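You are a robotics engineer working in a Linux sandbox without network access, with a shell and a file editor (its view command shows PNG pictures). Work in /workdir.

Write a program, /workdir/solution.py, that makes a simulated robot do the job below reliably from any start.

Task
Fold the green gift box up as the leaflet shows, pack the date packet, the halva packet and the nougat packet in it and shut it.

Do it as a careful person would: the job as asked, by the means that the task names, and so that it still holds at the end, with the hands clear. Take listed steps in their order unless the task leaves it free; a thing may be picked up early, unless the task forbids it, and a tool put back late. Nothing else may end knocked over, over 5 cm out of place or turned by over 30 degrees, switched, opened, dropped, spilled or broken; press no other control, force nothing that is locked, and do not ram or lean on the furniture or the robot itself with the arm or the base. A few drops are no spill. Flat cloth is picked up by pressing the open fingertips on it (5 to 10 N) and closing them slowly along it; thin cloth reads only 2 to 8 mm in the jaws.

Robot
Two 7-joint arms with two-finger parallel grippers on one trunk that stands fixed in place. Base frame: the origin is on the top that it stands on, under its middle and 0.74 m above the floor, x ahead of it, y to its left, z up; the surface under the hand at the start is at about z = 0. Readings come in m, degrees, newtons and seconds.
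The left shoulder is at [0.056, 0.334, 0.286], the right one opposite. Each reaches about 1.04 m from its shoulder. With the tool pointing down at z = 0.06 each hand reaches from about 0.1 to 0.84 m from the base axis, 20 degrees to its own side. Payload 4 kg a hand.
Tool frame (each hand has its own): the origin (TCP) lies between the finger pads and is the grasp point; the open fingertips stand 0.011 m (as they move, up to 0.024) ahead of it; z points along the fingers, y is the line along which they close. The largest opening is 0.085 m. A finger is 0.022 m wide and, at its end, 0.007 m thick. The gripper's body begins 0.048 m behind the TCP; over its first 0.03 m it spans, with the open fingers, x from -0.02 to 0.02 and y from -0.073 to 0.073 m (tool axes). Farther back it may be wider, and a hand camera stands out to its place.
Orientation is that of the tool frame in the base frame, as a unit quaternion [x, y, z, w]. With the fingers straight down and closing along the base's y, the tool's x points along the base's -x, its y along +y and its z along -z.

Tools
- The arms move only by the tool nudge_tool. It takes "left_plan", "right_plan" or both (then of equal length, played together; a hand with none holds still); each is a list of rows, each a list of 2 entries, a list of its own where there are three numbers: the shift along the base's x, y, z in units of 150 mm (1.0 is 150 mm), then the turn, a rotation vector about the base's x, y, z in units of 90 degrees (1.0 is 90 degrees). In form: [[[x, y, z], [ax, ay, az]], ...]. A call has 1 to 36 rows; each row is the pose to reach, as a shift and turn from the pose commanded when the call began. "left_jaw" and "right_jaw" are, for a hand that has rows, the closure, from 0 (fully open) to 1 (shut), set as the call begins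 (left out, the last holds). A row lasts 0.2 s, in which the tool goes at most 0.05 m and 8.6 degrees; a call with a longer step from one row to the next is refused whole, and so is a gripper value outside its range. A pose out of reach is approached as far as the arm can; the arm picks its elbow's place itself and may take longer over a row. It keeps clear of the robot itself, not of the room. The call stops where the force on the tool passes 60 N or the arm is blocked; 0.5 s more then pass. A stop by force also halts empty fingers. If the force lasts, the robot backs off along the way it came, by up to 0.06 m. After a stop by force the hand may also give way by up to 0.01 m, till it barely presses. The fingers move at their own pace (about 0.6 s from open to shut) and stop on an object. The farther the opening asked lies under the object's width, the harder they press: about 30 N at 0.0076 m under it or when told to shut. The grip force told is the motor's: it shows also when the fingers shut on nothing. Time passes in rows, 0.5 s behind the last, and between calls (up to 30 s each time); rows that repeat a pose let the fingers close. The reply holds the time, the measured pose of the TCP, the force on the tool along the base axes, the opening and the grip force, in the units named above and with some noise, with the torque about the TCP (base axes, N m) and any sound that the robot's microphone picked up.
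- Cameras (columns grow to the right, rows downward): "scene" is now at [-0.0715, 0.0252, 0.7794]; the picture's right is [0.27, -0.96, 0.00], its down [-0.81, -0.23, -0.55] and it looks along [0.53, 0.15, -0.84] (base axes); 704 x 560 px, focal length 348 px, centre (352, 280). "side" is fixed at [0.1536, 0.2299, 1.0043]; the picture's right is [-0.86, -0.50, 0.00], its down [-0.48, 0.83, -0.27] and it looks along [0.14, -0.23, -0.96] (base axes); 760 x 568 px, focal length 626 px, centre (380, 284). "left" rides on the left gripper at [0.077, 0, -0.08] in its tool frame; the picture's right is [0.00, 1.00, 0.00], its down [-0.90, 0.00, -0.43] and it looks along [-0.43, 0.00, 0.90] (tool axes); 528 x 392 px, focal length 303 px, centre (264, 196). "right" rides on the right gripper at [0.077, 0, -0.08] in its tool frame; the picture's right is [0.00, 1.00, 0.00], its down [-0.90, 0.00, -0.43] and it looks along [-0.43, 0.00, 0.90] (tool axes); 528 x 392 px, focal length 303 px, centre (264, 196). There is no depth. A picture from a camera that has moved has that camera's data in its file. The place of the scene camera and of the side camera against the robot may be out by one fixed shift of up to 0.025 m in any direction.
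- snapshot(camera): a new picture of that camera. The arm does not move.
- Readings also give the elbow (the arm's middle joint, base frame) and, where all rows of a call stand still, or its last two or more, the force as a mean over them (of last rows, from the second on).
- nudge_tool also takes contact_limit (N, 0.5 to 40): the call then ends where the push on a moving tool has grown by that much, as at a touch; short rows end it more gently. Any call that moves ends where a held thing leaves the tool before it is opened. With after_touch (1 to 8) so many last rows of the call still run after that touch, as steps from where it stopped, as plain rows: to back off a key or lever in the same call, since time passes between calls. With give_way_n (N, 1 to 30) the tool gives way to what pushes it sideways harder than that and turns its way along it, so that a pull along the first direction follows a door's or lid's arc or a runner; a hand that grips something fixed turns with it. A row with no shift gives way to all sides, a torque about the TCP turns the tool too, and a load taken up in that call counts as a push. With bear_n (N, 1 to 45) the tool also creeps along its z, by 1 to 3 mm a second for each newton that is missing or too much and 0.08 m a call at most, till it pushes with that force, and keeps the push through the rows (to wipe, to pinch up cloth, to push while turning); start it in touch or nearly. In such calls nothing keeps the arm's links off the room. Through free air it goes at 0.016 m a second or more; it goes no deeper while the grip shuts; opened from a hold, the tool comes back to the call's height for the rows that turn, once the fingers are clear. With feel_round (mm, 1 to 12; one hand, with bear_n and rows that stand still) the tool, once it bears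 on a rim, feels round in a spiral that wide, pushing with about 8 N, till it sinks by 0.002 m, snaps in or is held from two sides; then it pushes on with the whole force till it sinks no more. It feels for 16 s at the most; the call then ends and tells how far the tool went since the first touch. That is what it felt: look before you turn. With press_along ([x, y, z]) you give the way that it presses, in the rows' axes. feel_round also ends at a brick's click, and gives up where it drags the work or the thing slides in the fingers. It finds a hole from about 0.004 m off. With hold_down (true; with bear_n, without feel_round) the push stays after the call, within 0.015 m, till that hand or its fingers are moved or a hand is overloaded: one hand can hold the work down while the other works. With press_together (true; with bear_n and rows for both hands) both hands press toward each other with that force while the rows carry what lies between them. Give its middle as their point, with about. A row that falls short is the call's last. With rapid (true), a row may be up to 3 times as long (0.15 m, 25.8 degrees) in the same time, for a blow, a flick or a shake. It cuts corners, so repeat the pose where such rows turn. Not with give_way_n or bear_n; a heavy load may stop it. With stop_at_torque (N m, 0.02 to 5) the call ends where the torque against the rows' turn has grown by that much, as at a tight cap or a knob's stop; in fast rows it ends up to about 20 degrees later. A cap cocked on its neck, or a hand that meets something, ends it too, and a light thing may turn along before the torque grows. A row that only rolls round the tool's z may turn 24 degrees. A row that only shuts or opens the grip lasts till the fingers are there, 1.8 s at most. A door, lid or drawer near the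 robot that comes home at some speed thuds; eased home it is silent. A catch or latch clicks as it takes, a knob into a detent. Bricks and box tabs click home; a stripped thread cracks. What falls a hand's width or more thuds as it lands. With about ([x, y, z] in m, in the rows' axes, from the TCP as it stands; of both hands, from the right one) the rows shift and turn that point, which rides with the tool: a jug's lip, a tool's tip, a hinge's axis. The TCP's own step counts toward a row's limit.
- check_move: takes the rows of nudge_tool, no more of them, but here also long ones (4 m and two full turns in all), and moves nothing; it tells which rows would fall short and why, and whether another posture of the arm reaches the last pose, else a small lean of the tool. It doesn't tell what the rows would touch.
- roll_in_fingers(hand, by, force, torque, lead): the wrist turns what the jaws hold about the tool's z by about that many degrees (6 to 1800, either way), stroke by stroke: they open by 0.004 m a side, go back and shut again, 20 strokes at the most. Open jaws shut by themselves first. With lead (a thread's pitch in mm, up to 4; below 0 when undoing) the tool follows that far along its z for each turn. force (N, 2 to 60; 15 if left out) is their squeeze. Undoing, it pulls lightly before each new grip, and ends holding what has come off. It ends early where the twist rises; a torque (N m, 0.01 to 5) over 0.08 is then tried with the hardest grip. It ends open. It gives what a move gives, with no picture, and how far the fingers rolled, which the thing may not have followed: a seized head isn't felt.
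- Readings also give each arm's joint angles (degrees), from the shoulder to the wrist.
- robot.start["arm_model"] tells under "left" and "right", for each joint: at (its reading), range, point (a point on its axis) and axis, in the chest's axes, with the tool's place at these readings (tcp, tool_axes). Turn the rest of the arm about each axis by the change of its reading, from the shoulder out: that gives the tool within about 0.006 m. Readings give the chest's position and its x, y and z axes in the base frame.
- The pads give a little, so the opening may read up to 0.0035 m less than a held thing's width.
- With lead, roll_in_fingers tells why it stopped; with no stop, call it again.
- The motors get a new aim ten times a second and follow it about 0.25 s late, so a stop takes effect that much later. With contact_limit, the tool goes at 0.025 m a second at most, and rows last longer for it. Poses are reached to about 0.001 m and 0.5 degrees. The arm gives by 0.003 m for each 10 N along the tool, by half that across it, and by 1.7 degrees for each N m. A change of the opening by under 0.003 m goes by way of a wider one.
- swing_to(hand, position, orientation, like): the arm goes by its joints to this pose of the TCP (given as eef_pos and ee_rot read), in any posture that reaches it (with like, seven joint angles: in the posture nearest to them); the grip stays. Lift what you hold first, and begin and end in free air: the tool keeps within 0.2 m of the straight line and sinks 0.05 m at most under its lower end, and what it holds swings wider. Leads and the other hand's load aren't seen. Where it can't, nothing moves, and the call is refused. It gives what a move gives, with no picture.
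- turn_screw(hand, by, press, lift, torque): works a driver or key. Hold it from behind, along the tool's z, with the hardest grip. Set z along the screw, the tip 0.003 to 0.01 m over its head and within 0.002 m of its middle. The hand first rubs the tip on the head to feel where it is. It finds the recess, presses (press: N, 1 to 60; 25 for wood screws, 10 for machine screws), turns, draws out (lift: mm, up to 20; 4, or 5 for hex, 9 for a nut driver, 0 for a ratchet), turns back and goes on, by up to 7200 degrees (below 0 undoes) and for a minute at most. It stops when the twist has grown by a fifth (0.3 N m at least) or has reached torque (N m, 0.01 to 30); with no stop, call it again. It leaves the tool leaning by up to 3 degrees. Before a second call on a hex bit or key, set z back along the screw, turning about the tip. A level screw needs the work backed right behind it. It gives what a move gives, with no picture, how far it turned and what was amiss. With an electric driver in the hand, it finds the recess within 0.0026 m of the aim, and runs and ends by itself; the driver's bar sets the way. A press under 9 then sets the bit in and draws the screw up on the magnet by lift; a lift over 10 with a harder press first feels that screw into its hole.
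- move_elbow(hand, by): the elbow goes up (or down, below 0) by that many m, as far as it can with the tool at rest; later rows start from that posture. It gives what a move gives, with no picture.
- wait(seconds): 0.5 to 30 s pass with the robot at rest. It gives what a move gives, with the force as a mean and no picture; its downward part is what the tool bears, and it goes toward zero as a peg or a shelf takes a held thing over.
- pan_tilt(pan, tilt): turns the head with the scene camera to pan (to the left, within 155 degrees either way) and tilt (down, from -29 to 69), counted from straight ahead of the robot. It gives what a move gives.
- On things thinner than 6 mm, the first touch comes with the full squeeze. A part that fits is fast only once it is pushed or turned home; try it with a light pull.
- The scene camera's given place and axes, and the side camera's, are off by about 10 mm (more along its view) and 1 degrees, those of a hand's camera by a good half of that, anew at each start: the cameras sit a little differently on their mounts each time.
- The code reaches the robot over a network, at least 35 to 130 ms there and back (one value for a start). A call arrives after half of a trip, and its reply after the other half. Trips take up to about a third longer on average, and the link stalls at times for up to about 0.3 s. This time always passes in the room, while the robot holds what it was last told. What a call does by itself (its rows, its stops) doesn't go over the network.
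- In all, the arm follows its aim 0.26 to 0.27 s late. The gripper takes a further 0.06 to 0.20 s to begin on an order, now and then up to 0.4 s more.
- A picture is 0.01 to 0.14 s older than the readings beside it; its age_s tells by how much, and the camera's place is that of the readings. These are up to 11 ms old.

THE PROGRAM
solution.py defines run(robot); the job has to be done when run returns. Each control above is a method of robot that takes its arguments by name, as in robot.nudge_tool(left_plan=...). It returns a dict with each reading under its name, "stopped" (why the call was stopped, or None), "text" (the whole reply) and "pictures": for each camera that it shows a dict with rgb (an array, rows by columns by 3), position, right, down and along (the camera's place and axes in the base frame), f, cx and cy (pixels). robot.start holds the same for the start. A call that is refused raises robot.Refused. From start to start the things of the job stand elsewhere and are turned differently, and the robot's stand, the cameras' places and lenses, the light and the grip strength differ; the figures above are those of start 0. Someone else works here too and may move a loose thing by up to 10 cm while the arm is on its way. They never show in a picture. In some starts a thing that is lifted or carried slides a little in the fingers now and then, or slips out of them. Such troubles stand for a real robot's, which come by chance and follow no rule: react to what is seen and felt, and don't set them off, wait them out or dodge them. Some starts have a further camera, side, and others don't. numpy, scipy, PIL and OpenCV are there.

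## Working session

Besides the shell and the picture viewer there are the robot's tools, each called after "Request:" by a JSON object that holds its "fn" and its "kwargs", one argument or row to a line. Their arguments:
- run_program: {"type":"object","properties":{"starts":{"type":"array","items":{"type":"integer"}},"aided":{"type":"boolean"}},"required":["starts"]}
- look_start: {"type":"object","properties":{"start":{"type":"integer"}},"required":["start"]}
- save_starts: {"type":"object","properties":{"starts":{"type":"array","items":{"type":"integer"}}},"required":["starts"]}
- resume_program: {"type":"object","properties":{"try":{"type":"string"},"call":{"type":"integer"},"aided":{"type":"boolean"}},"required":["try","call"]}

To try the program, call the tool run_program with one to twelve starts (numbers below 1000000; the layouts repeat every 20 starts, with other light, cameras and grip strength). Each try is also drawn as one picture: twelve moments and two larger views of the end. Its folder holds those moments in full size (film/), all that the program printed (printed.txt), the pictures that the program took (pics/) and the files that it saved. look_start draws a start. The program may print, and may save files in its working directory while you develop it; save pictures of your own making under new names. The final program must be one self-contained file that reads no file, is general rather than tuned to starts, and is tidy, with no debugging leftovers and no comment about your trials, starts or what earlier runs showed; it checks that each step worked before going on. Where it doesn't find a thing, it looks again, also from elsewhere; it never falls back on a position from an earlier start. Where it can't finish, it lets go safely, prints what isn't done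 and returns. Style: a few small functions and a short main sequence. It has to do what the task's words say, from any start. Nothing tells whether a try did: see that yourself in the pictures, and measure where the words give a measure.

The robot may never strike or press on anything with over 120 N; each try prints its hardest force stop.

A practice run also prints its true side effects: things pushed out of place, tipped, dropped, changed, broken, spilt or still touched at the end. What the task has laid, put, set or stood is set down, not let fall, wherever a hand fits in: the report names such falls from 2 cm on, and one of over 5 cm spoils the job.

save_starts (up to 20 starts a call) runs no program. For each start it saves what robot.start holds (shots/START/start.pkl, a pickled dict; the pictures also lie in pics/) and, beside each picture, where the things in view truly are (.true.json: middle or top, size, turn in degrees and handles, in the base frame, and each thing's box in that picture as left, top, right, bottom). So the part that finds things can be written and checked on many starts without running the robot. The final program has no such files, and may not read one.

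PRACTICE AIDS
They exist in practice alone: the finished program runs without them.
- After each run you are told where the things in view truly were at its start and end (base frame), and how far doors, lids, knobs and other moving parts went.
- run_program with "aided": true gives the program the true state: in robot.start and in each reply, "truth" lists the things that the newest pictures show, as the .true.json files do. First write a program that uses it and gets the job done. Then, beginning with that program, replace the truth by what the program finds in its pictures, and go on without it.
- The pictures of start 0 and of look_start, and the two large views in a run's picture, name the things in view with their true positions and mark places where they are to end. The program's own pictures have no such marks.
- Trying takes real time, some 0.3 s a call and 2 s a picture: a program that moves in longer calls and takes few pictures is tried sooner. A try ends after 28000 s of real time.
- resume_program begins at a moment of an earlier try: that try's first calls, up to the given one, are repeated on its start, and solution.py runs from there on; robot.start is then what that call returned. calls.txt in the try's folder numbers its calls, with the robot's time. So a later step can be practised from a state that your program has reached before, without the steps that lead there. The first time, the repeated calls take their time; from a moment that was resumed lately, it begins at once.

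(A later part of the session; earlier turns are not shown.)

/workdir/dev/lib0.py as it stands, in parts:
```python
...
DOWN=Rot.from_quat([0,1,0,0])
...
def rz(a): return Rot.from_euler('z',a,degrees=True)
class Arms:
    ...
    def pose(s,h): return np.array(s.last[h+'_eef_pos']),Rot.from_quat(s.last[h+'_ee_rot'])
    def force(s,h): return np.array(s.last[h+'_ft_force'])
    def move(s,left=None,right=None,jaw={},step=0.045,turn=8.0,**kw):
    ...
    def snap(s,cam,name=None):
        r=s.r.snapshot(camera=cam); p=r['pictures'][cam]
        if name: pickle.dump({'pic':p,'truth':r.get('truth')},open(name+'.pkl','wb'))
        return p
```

View /workdir/v/leaf.png

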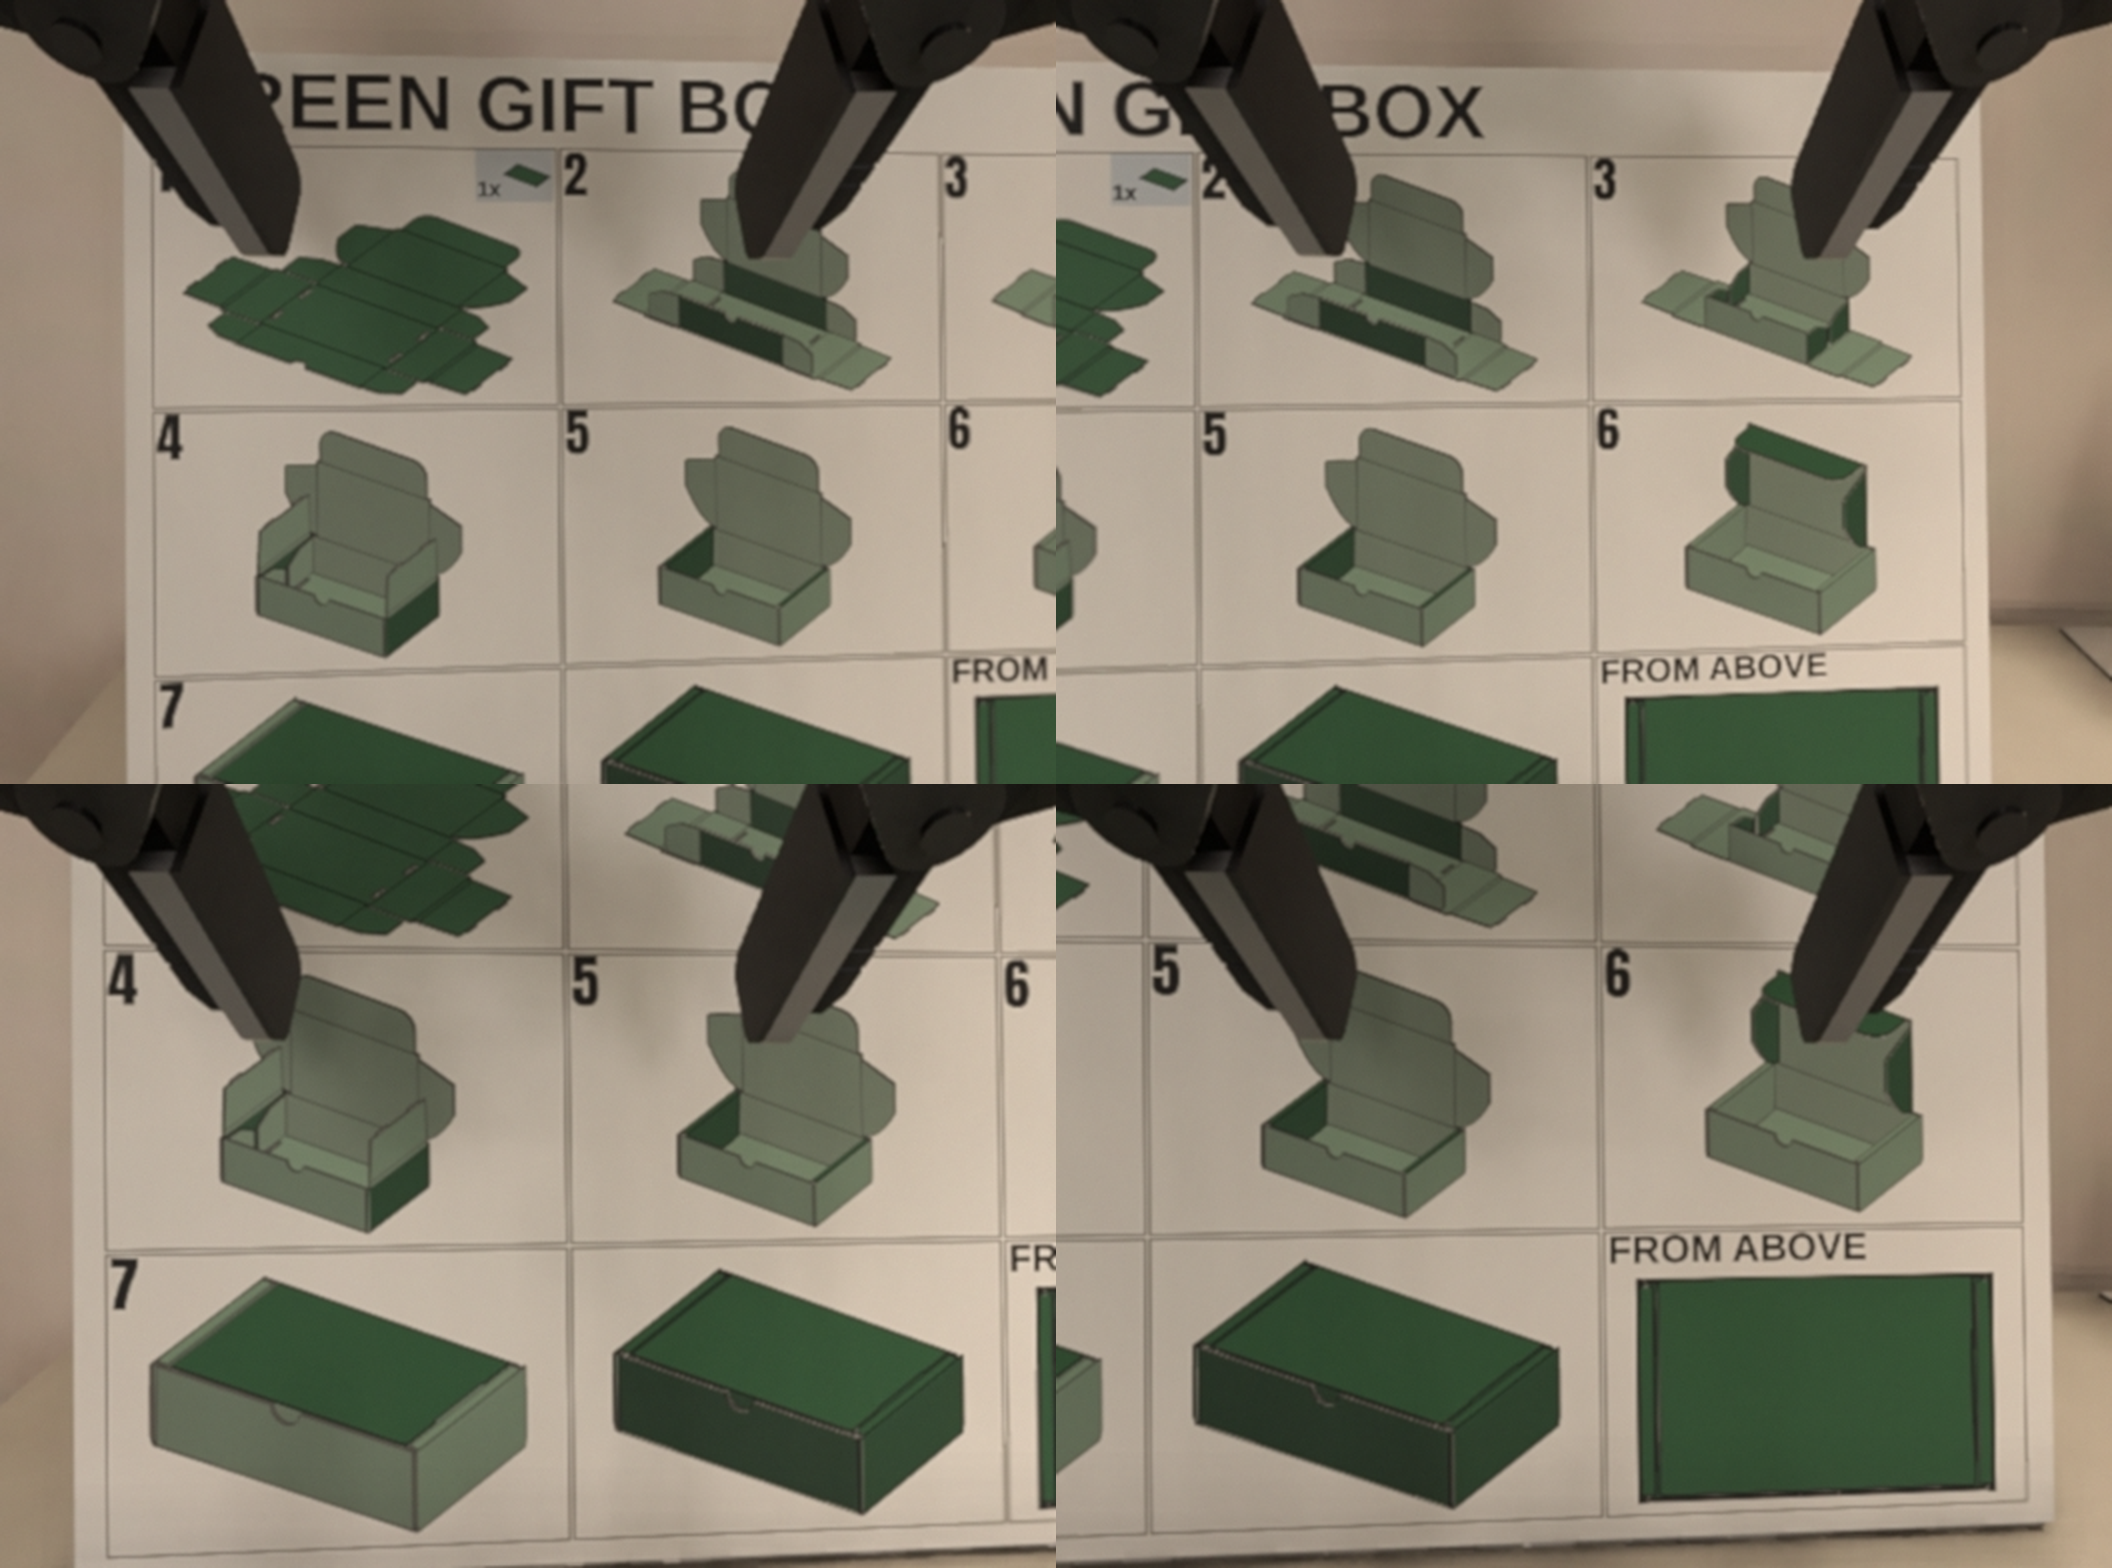

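View /workdir/v/top.png

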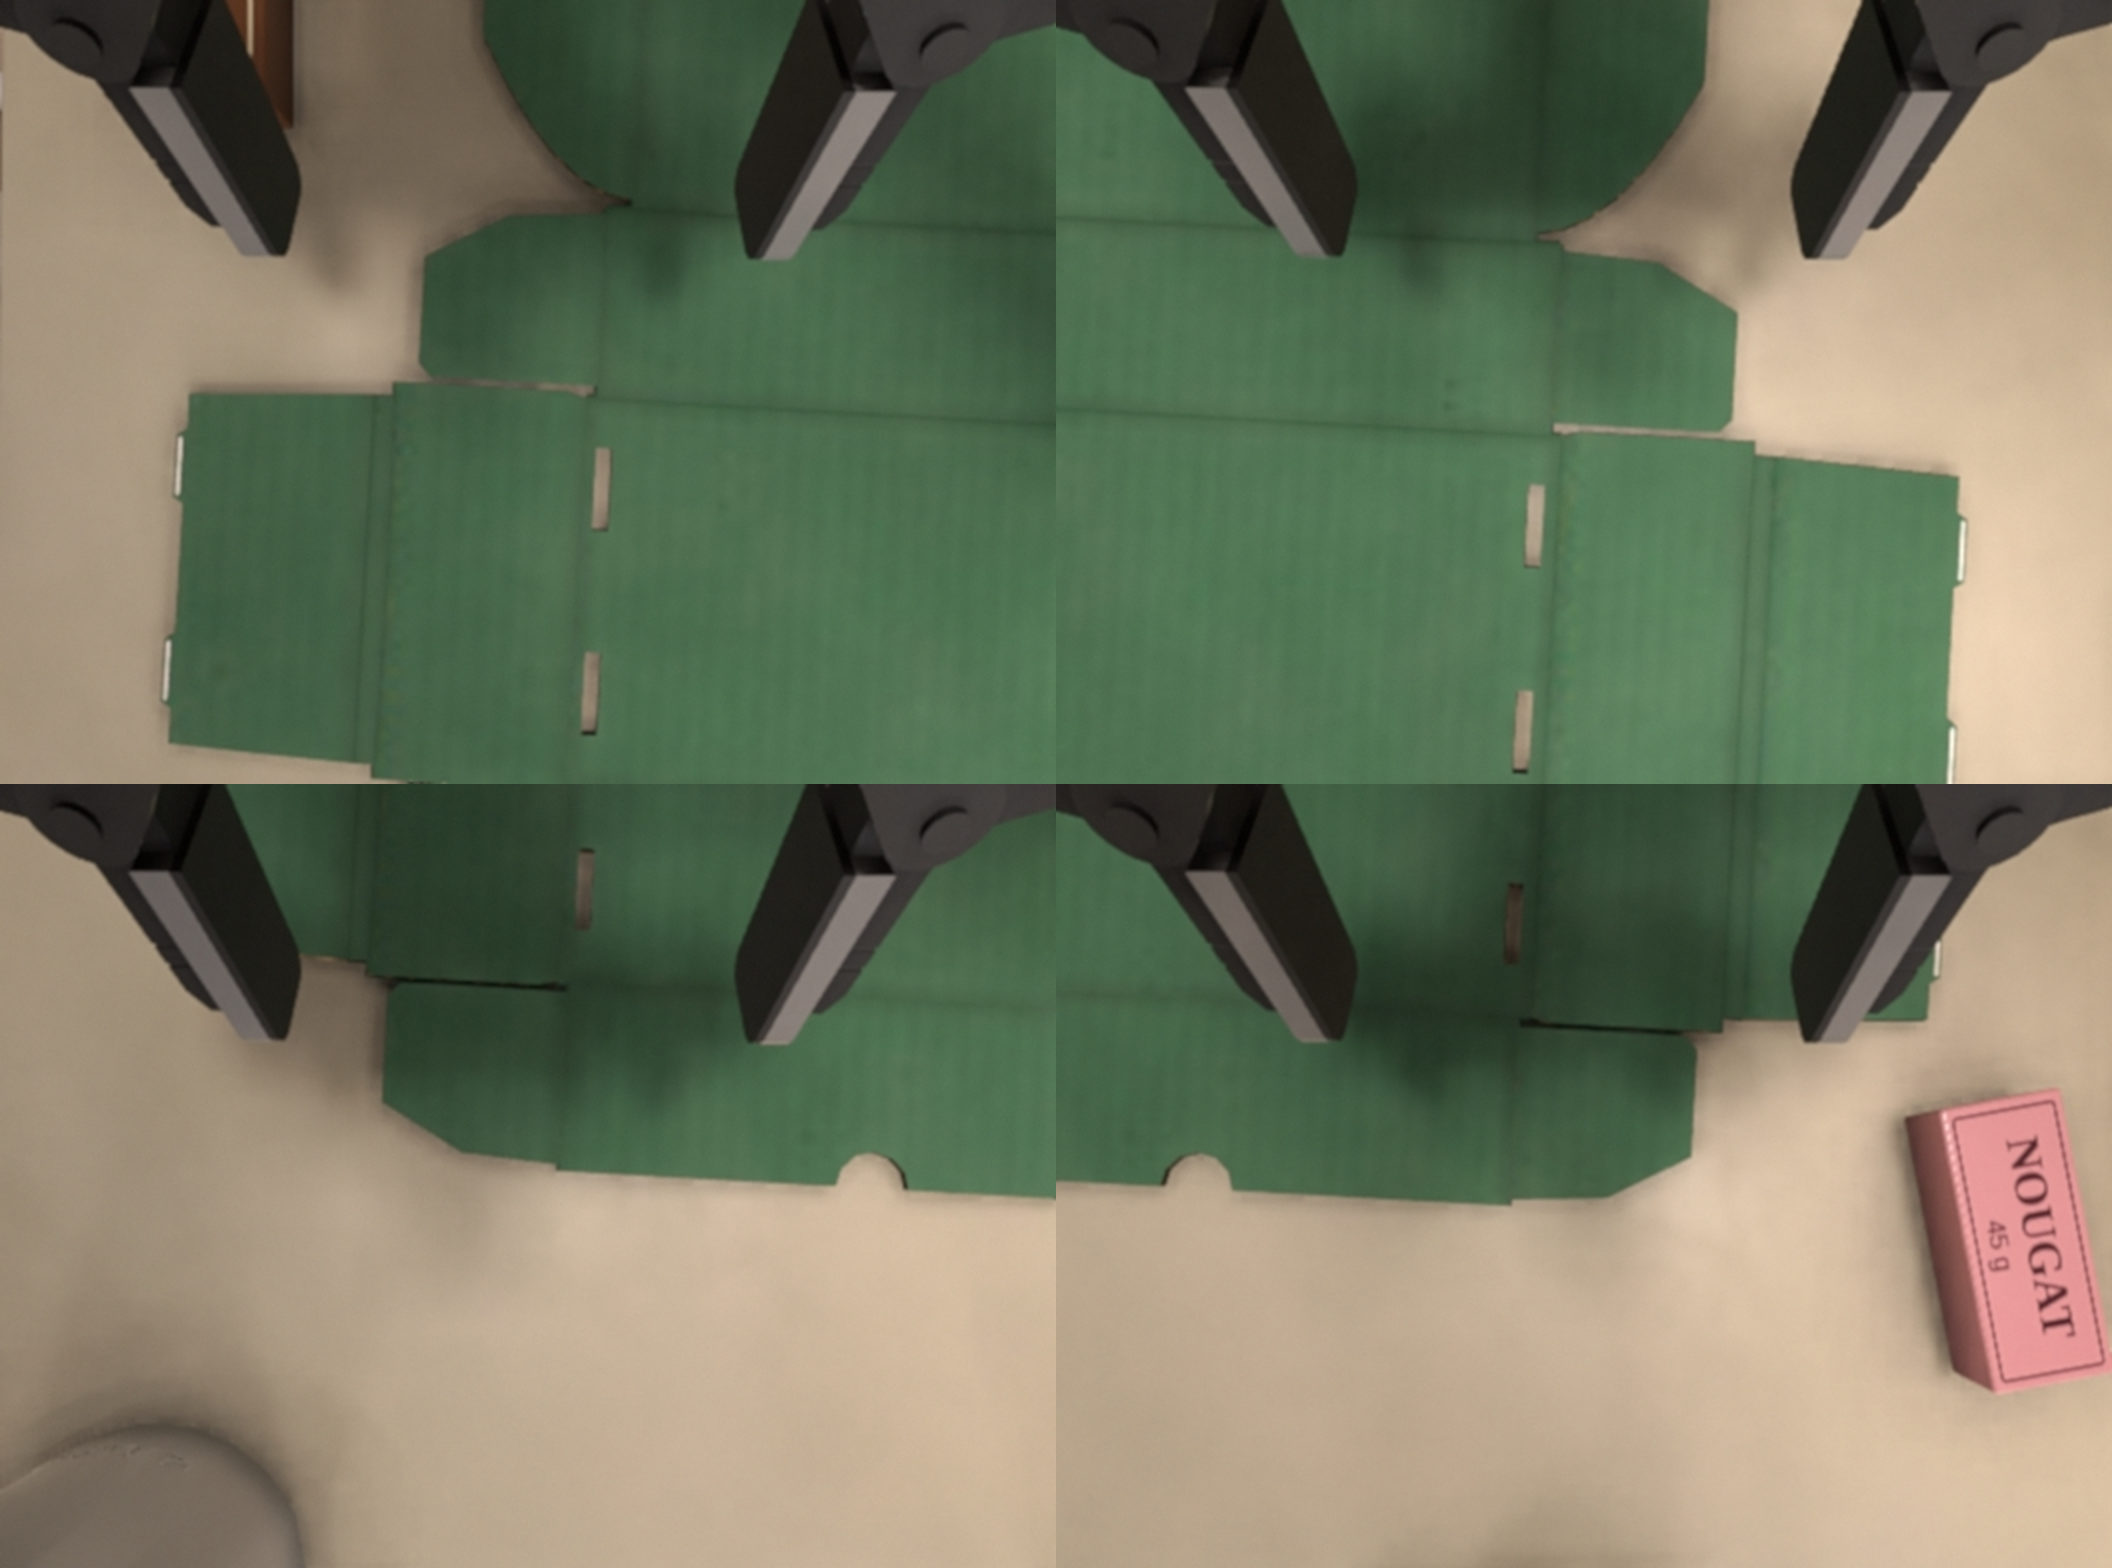

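View /workdir/runs/002_start0/film.png

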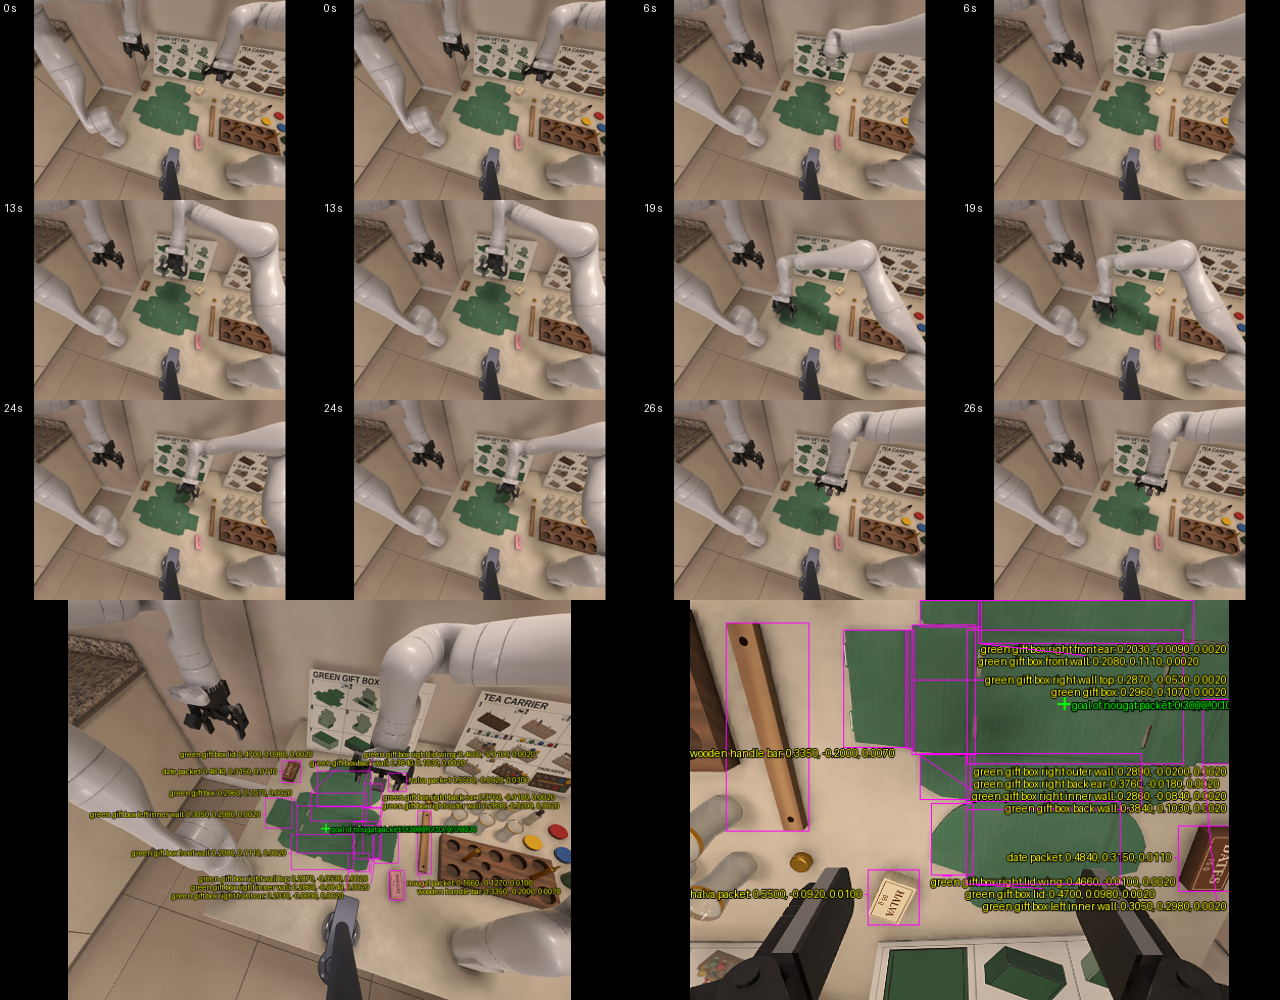

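```bash
cd /workdir; cat > dev/parts.py <<'EOF'
import json,glob,pickle,numpy as np,collections
D=collections.defaultdict(list)
for i in range(20):
    T={}
    for f in glob.glob(f'shots/{i}/pics/*.true.json'):
        for t in json.load(open(f))['things']: T[t['name']]=t
    b=T['green gift box']; c=np.array(b['centre']); a=np.radians(b['yaw']+90)
    R=np.array([[np.cos(a),-np.sin(a),0],[np.sin(a),np.cos(a),0],[0,0,1]])
    for n,t in T.items():
        if 'pivot' in t:
            h=t.get('handles',[[np.nan]*3])[0]
            D[n[15:]].append(np.r_[(np.array(t['centre'])-c)@R*1000,(np.array(t['pivot'])-c)@R*1000,(np.array(h)-c)@R*1000,np.array(t['axis'])@R,t['shut_open']])
np.set_printoptions(precision=1,suppress=True,linewidth=200)
for n in sorted(D): print(f'{n:18s}',len(D[n]),np.mean(D[n],0))
EOF
python3 dev/parts.py
```

```text
back wall          7 [88.1 -0.3  0.  58.8  0.1  0.   nan  nan  nan  0.  -1.   0.  90.   0. ]
front wall         1 [-87.7   0.9   0.  -59.4   0.4   0.    nan   nan   nan   0.    1.    0.   90.    0. ]
left back ear      9 [ 86.6 120.8   0.   89.   94.5   0.   83.  141.5   0.    1.   -0.    0.   90.    0. ]
left front ear     1 [-86.  121.6   0.  -87.6  95.2   0.  -81.8 142.6   0.    1.   -0.    0.   90.    0. ]
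left inner wall    7 [  0.4 191.7   0.    0.3 163.    0.    0.5 212.4   0.    1.   -0.    0.   90.    0. ]
left lid wing      10 [175.8 108.4   0.  172.8  87.1   0.  188.3 127.9   0.    1.   -0.    0.   90.    0. ]
left outer wall    6 [  0.4 127.6   0.    0.4  98.3   0.    nan   nan   nan   1.   -0.    0.   90.    0. ]
left wall top      8 [  0.2 159.7   0.    0.4 156.2   0.    nan   nan   nan   1.   -0.    0.   90.    0. ]
lid                12 [174.6  -0.1   0.  117.   -0.1   0.    nan   nan   nan  -0.   -1.    0.   90.    0. ]
right back ear     19 [  86.6 -121.     0.    88.6  -94.9    0.    82.5 -141.9    0.    -1.     0.     0.    90.     0. ]
right front ear    5 [ -86.7 -120.9    0.   -88.7  -94.7    0.   -82.9 -141.7    0.    -1.     0.     0.    90.     0. ]
right inner wall   16 [  -0.  -191.5    0.    -0.3 -163.2    0.    -0.  -212.4    0.    -1.     0.     0.    90.     0. ]
right lid wing     15 [ 175.6 -108.4    0.   172.8  -87.2    0.   188.1 -128.2    0.    -1.     0.     0.    90.     0. ]
right outer wall   16 [  -0.1 -127.4    0.     0.   -98.2    0.     nan    nan    nan   -1.     0.     0.    90.     0. ]
right wall top     16 [  -0.1 -159.8    0.    -0.1 -156.2    0.     nan    nan    nan   -1.     0.     0.    90.     0. ]
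tuck flap          9 [257.1  -0.2   0.  231.5  -0.1   0.  274.8  -0.1   0.   -0.   -1.    0.   90.    0. ]
```

```bash
cd /workdir; cat > dev/ortho.py <<'EOF'
import pickle,numpy as np,cv2,json,sys
def ortho(p,c,a,z,u0,u1,v0,v1,s):
    U,V=np.meshgrid(np.arange(u1,u0,-1/s),np.arange(v1,v0,-1/s),indexing='ij')
    X=np.stack([c[0]+(U*np.cos(a)-V*np.sin(a))/1000,c[1]+(U*np.sin(a)+V*np.cos(a))/1000,np.full_like(U,z)],-1)-p['position']
    d=X@p['along']
    return cv2.remap(p['rgb'],(p['cx']-.5+p['f']*(X@p['right'])/d).astype('f4'),(p['cy']-.5+p['f']*(X@p['down'])/d).astype('f4'),cv2.INTER_CUBIC)
if __name__=='__main__':
    s=pickle.load(open('shots/0/start.pkl','rb'))
    im=ortho(s['pictures']['side'],[.296,.107],np.radians(-3),.003,-140,310,-240,240,3)
    for k in range(-240,241,20):
        x=int((240-k)*3); cv2.line(im,(x,0),(x,8),(255,0,0)); cv2.putText(im,str(k),(x-14,20),0,.4,(255,0,0))
    for k in range(-140,311,20):
        y=int((310-k)*3); cv2.line(im,(0,y),(8,y),(255,0,0)); cv2.putText(im,str(k),(10,y+4),0,.4,(255,0,0))
    cv2.imwrite('v/ortho.png',im[...,::-1])
EOF
python3 dev/ortho.py
cd dev; cat > lib1.py <<'EOF'
class Box:
    def __init__(s,c,yaw): s.c=np.array([c[0],c[1],0.]); s.R=rz(yaw); s.yaw=yaw
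    def at(s,p,R,tp=(0,0,24)):
        R=s.R*R
        return s.c+s.R.apply(np.array(p,float)/1000)-R.apply(np.array(tp,float)/1000),R
    def local(s,pose,tp=(0,0,24)):
        return s.R.inv().apply(pose[0]+pose[1].apply(np.array(tp,float)/1000)-s.c)*1000
def tool(yaw=0,lu=0,lv=0):
    "body leans lu degrees toward +u and lv toward +v"
    return Rot.from_rotvec(np.radians([-lv,lu,0]))*rz(yaw)*DOWN
def truebox(r):
    for t in r['truth']:
        if t['name']=='green gift box': return Box(t['centre'],t['yaw']+90)
def rep(A,tag,B=None,cam=None):
    r=A.r.snapshot(camera=cam) if cam else A.last
    T=r['truth']; T=T['things'] if isinstance(T,dict) else T
    s=' '.join('%s=%.0f'%(''.join(w[0] for w in t['name'][15:].split()),t['now']) for t in T if 'now' in t and abs(t['now'])>0.4)
    b=[(t['centre'],t['yaw'],t['tilt']) for t in T if t['name']=='green gift box']
    f=lambda h:'%s %s F%s'%(h[0],np.round(B.local(A.pose(h)),1),np.round(B.R.inv().apply(A.force(h)),1))
    print('%5.1f'%r['time'],tag,'|',s,'|',b,f('left'),f('right'))
EOF
cat > e2.py <<'EOF'
def run(robot):
    A=Arms(robot); B=truebox(robot.start)
    H=tool(0,0,25)
    T=tool(90,0,0)
    A.move(left=B.at([20,60,100],H),right=B.at([-135,-40,100],T),jaw={'left':1,'right':1})
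    A.move(left=B.at([20,60,15],H),right=B.at([-135,-40,15],T)); rep(A,'above',B,'side')
    A.move(right=B.at([-135,-40,-10],T),contact_limit=3,step=0.003); rep(A,'touch',B); print(A.last['text'])
    z0=B.local(A.pose('right'))[2]
    A.move(left=B.at([20,60,-10],H),contact_limit=3,step=0.003); rep(A,'touch',B)
    A.move(left=[A.cmd['left']]*4,bear_n=12,hold_down=True); rep(A,'bear',B); print(A.last['text'])
    A.move(right=B.at([-135,-40,z0+0.7],T)); rep(A,'up',B)
    for u in (-126,-125,-124,-123,-122):
        A.move(right=[B.at([u,-40,z0+0.7],T)]*3); rep(A,'in',B)
    for a in (3,6,10,15,20,30,45,60):
        r=np.radians(a)
        A.move(right=[B.at([-59-7-56*np.cos(r),-40,z0+0.7+50*np.sin(r)],T)]*3,step=0.004); rep(A,'arc %d'%a,B,'side' if a in(10,60) else None)
    A.snap('scene')
EOF
cat lib0.py lib1.py e2.py > ../solution.py
```

```text
(no output)
```

Request:
{"fn": "run_program", "kwargs": {
  "starts": [0],
  "aided": true
}}

```text
start 0: the program crashed; ended at 4 s after 3 calls; force stops 0; side effects: none; picture: runs/003_start0/film.png
truly, at the start (base frame, m): green gift box middle [0.296, 0.107, 0.002], turned -93.0 degrees; date packet middle [0.484, 0.315, 0.011], turned 0.0 degrees; green gift box inside top [0.3, 0.107, 0.003], turned -93.0 degrees; halva packet middle [0.55, -0.092, 0.01], turned -25.0 degrees; nougat packet middle [0.166, -0.127, 0.01], turned -169.0 degrees; brass thumb nut middle [0.495, -0.205, 0.007], turned 0.0 degrees; green gift box right lid wing middle [0.466, -0.01, 0.002], turned to 0.0 degrees (shut 90.0, open 0.0); tea glass middle [0.42, -0.28, 0.038], turned 0.0 degrees; green gift box right back ear middle [0.376, -0.018, 0.002], turned to 0.0 degrees (shut 90.0, open 0.0); wooden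 handle bar middle [0.335, -0.2, 0.007], turned 0.0 degrees; tea glass middle [0.5, -0.285, 0.038], turned 0.0 degrees; green gift box right inner wall middle [0.286, -0.084, 0.002], turned to 0.0 degrees (shut 90.0, open 0.0); green gift box right wall top middle [0.287, -0.053, 0.002], turned to 0.0 degrees (shut 90.0, open 0.0); green gift box left lid wing middle [0.477, 0.206, 0.002], turned to 0.0 degrees (shut 90.0, open 0.0); green gift box right outer wall middle [0.289, -0.02, 0.002], turned to -0.0 degrees (shut 90.0, open 0.0); green gift box left back ear middle [0.388, 0.223, 0.002], turned to 0.0 degrees (shut 90.0, open 0.0)
truly, at the end (base frame, m): green gift box middle [0.296, 0.107, 0.002], turned -93.0 degrees; date packet middle [0.484, 0.315, 0.011], turned 0.0 degrees; green gift box inside top [0.3, 0.107, 0.003], turned -93.0 degrees; halva packet middle [0.55, -0.092, 0.01], turned -25.0 degrees; nougat packet middle [0.166, -0.127, 0.01], turned -169.0 degrees; green gift box front wall middle [0.208, 0.111, 0.002], turned to 0.0 degrees (shut 90.0, open 0.0); green gift box left outer wall middle [0.302, 0.234, 0.002], turned to -0.0 degrees (shut 90.0, open 0.0); green gift box left back ear middle [0.388, 0.223, 0.002], turned to 0.0 degrees (shut 90.0, open 0.0); green gift box right front ear middle [0.203, -0.009, 0.002], turned to -0.0 degrees (shut 90.0, open 0.0); green gift box left wall top middle [0.304, 0.267, 0.002], turned to 0.0 degrees (shut 90.0, open 0.0); green gift box back wall middle [0.384, 0.103, 0.002], turned to -0.0 degrees (shut 90.0, open 0.0); green gift box left front ear middle [0.215, 0.232, 0.002], turned to -0.0 degrees (shut 90.0, open 0.0); green gift box left inner wall middle [0.305, 0.298, 0.002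], turned to 0.0 degrees (shut 90.0, open 0.0); green gift box right outer wall middle [0.289, -0.02, 0.002], turned to -0.0 degrees (shut 90.0, open 0.0); green gift box left lid wing middle [0.477, 0.206, 0.002], turned to 0.0 degrees (shut 90.0, open 0.0); green gift box lid middle [0.47, 0.098, 0.002], turned to -0.0 degrees (shut 90.0, open 0.0)
truly, parts that move: green gift box right lid wing turns from 90 (shut) to 0 (open) degrees: 0 at the start, 0 to 0 on the way, 0 at the end; green gift box right back ear turns from 90 (shut) to 0 (open) degrees: 0 at the start, 0 to 0 on the way, 0 at the end; green gift box right inner wall turns from 90 (shut) to 0 (open) degrees: 0 at the start, 0 to 0 on the way, 0 at the end; green gift box right wall top turns from 90 (shut) to 0 (open) degrees: 0 at the start, 0 to 0 on the way, 0 at the end; green gift box left lid wing turns from 90 (shut) to 0 (open) degrees: 0 at the start, 0 to 0 on the way, 0 at the end; green gift box right outer wall turns from 90 (shut) to 0 (open) degrees: -0 at the start, -0 to -0 on the way, -0 at the end; green gift box left back ear turns from 90 (shut) to 0 (open) degrees: 0 at the start, 0 to 0 on the way, 0 at the end; green gift box left outer wall turns from 90 (shut) to 0 (open) degrees: -0 at the start, -0 to -0 on the way, -0 at the end
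Traceback (most recent call last):
  File "solution.py", line 72, in run
    A.move(left=B.at([20,60,15],H),right=B.at([-135,-40,15],T)); rep(A,'above',B,'side')
                                                                 ~~~^^^^^^^^^^^^^^^^^^^^
  File "solution.py", line 66, in rep
    print('%5.1f'%r['time'],tag,'|',s,'|',b,f('left'),f('right'))
                  ~^^^^^^^^
KeyError: 'time'
```

View /workdir/v/ortho.png

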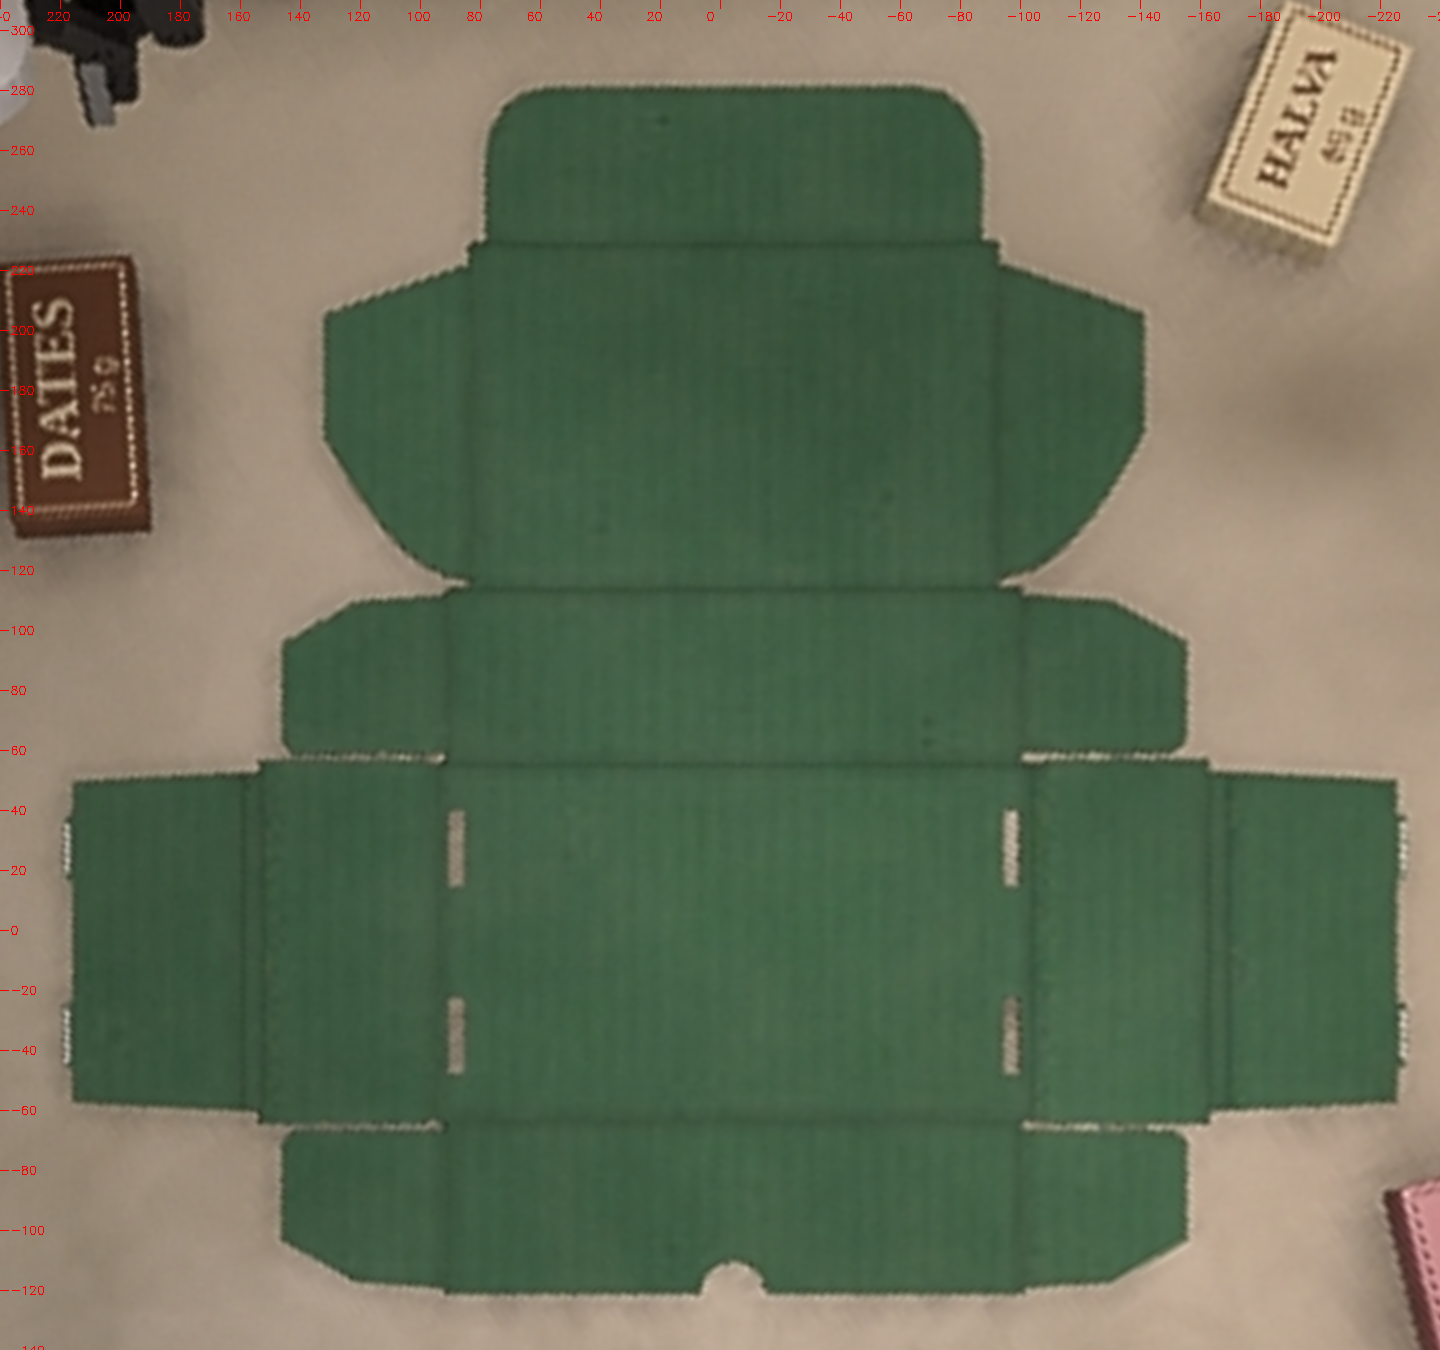

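```bash
cd /workdir/dev; sed -i "s/%r\['time'\]/%A.last['time']/" lib1.py; cat lib0.py lib1.py e2.py > ../solution.py
```

```text
(no output)
```

Request:
{"fn": "run_program", "kwargs": {
  "starts": [0],
  "aided": true
}}

```text
start 0: the program ran to its end; ended at 29 s after 23 calls; force stops 0; side effects: gift box is still touched; picture: runs/004_start0/film.png
truly, at the start (base frame, m): green gift box middle [0.296, 0.107, 0.002], turned -93.0 degrees; date packet middle [0.484, 0.315, 0.011], turned 0.0 degrees; green gift box inside top [0.3, 0.107, 0.003], turned -93.0 degrees; halva packet middle [0.55, -0.092, 0.01], turned -25.0 degrees; nougat packet middle [0.166, -0.127, 0.01], turned -169.0 degrees; brass thumb nut middle [0.495, -0.205, 0.007], turned 0.0 degrees; green gift box right lid wing middle [0.466, -0.01, 0.002], turned to 0.0 degrees (shut 90.0, open 0.0); tea glass middle [0.42, -0.28, 0.038], turned 0.0 degrees; green gift box right back ear middle [0.376, -0.018, 0.002], turned to 0.0 degrees (shut 90.0, open 0.0); wooden handle bar middle [0.335, -0.2, 0.007], turned 0.0 degrees; tea glass middle [0.5, -0.285, 0.038], turned 0.0 degrees; green gift box right inner wall middle [0.286, -0.084, 0.002], turned to 0.0 degrees (shut 90.0, open 0.0); green gift box right wall top middle [0.287, -0.053, 0.002], turned to 0.0 degrees (shut 90.0, open 0.0); green gift box left lid wing middle [0.477, 0.206, 0.002], turned to 0.0 degrees (shut 90.0, open 0.0); green gift box right outer wall middle [0.289, -0.02, 0.002], turned to -0.0 degrees (shut 90.0, open 0.0); green gift box left back ear middle [0.388, 0.223, 0.002], turned to 0.0 degrees (shut 90.0, open 0.0)
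truly, at the end (base frame, m): green gift box middle [0.296, 0.106, 0.002], turned -93.0 degrees; date packet middle [0.484, 0.315, 0.011], turned 0.0 degrees; green gift box inside top [0.3, 0.106, 0.003], turned -93.0 degrees; halva packet middle [0.55, -0.092, 0.01], turned -25.0 degrees; nougat packet middle [0.166, -0.127, 0.01], turned -169.0 degrees; green gift box left outer wall middle [0.302, 0.234, 0.002], turned to 0.0 degrees (shut 90.0, open 0.0); green gift box front wall middle [0.208, 0.111, 0.002], turned to 0.0 degrees (shut 90.0, open 0.0); green gift box left back ear middle [0.388, 0.223, 0.002], turned to 0.0 degrees (shut 90.0, open 0.0); green gift box left wall top middle [0.304, 0.266, 0.002], turned to -0.0 degrees (shut 90.0, open 0.0); green gift box back wall middle [0.384, 0.102, 0.002], turned to 0.0 degrees (shut 90.0, open 0.0); green gift box right front ear middle [0.203, -0.01, 0.002], turned to -0.0 degrees (shut 90.0, open 0.0); green gift box left front ear middle [0.215, 0.232, 0.002], turned to 0.0 degrees (shut 90.0, open 0.0); green gift box left inner wall middle [0.305, 0.298, 0.002], turned to -0.0 degrees (shut 90.0, open 0.0); green gift box right outer wall middle [0.289, -0.021, 0.002], turned to 0.0 degrees (shut 90.0, open 0.0); green gift box left lid wing middle [0.477, 0.206, 0.002], turned to 0.0 degrees (shut 90.0, open 0.0); green gift box right wall top middle [0.288, -0.053, 0.002], turned to -0.0 degrees (shut 90.0, open 0.0)
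truly, parts that move: green gift box right lid wing turns from 90 (shut) to 0 (open) degrees: 0 at the start, 0 to 0 on the way, 0 at the end; green gift box right back ear turns from 90 (shut) to 0 (open) degrees: 0 at the start, 0 to 0 on the way, 0 at the end; green gift box right inner wall turns from 90 (shut) to 0 (open) degrees: 0 at the start, 0 to 0 on the way, 0 at the end; green gift box right wall top turns from 90 (shut) to 0 (open) degrees: 0 at the start, 0 to 0 on the way, -0 at the end; green gift box left lid wing turns from 90 (shut) to 0 (open) degrees: 0 at the start, 0 to 0 on the way, 0 at the end; green gift box right outer wall turns from 90 (shut) to 0 (open) degrees: -0 at the start, -0 to -0 on the way, 0 at the end; green gift box left back ear turns from 90 (shut) to 0 (open) degrees: 0 at the start, 0 to 0 on the way, 0 at the end; green gift box left outer wall turns from 90 (shut) to 0 (open) degrees: -0 at the start, -0 to -0 on the way, 0 at the end
eft_joint angles: [-22.4, 45.0, -37.8, 139.3, 42.0, 1.1, 134.8]
left_elbow: [0.3278, 0.4484, 0.5868]
right_eef_pos: [0.1593, 0.0738, 0.0241]
right_ee_rot: [-0.688, 0.725, -0.001, -0.001]
right_ft_force: [-0.7, 0.2, -0.2]
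right_mean force: [-0.09, 0.01, 0.14]
right_wrist_torque: [0.0, 0.01, -0.02]
right_opening: 0.0
right_gripper_force: 24.3
right_joint angles: [50.6, 46.9, -38.3, 111.3, 46.5, 38.6, 148.6]
right_elbow: [0.2584, -0.0993, 0.5757]
left joints allow a turn about the tool's z of: [170.0, -360.0]
chest position: [-0.0002, -0.0001, 0.2857]
chest axes: [[1.0, 0.0, 0.0001], [0.0, 1.0, 0.0001], [-0.0001, -0.0001, 1.0]]
head pan, tilt: [15.9, 56.9]
 10.6 up |  | [([0.296, 0.107, 0.002], -93.0, 0)] l [21.4 59.1  3.5] F[-0.8  4.6 10.3] r [-134.7  -40.4    0.1] F[0.4 0.9 0.8]
 11.8 in |  | [([0.296, 0.107, 0.002], -93.0, 0)] l [21.4 59.1  3.5] F[-0.8  4.6 10.5] r [-125.9  -40.1    0.5] F[ 0.  -0.4 -0.1]
 13.0 in |  | [([0.296, 0.106, 0.002], -93.0, 0)] l [21.4 59.   3.5] F[-0.7  3.9  8.4] r [-125.   -39.7    0.3] F[-0.1 -0.2  1.1]
 14.2 in |  | [([0.296, 0.106, 0.002], -93.0, 0)] l [21.4 59.   3.5] F[-0.7  4.7 10.9] r [-123.8  -40.4    0.4] F[ 0.3  0.  -0.4]
 15.5 in |  | [([0.296, 0.106, 0.002], -93.0, 0)] l [21.4 58.9  3.5] F[ 0.5  2.6 10.9] r [-122.5  -39.8    0.6] F[-0.5  0.5  0.7]
 16.7 in |  | [([0.296, 0.106, 0.002], -93.0, 0)] l [21.5 58.9  3.5] F[-0.   4.5 10.8] r [-122.6  -40.9    1.4] F[ 0.1 -1.1  1.7]
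 17.9 arc 3 |  | [([0.296, 0.106, 0.002], -93.0, 0)] l [21.5 58.9  3.5] F[-0.3  4.  10.1] r [-122.3  -40.7    3.6] F[-1.1  0.4  0.6]
 19.2 arc 6 |  | [([0.296, 0.106, 0.002], -93.0, 0)] l [21.5 58.8  3.5] F[0.  3.8 9.9] r [-121.6  -40.6    5.6] F[ 0.6  0.  -0.5]
 20.4 arc 10 |  | [([0.296, 0.106, 0.002], -93.0, 0)] l [21.5 58.8  3.5] F[-0.4  4.3 10.4] r [-120.7  -40.6    8.7] F[-0.2 -0.   0. ]
 22.0 arc 15 |  | [([0.296, 0.106, 0.002], -93.0, 0)] l [21.5 58.8  3.5] F[-1.3  4.6 10.5] r [-119.9  -40.6   14. ] F[-0.7 -0.2  0.2]
 23.4 arc 20 |  | [([0.296, 0.106, 0.002], -93.0, 0)] l [21.5 58.6  3.6] F[ 0.8  4.  11.3] r [-118.8  -40.4   17.8] F[ 0.7 -0.1  0.5]
 25.1 arc 30 |  | [([0.296, 0.106, 0.002], -93.0, 0)] l [21.5 58.6  3.6] F[-0.6  3.2 10.4] r [-114.5  -39.9   25.8] F[ 0.4  0.  -0.1]
 26.9 arc 45 |  | [([0.296, 0.106, 0.002], -93.0, 0)] l [21.4 58.5  3.6] F[-0.2  3.5 12.7] r [-105.3  -40.2   36. ] F[ 1.4  0.1 -0.9]
 28.7 arc 60 |  | [([0.296, 0.106, 0.002], -93.0, 0)] l [21.4 58.4  3.6] F[ 0.2  2.6 13. ] r [-93.5 -40.5  44. ] F[0.8 0.6 0. ]
```

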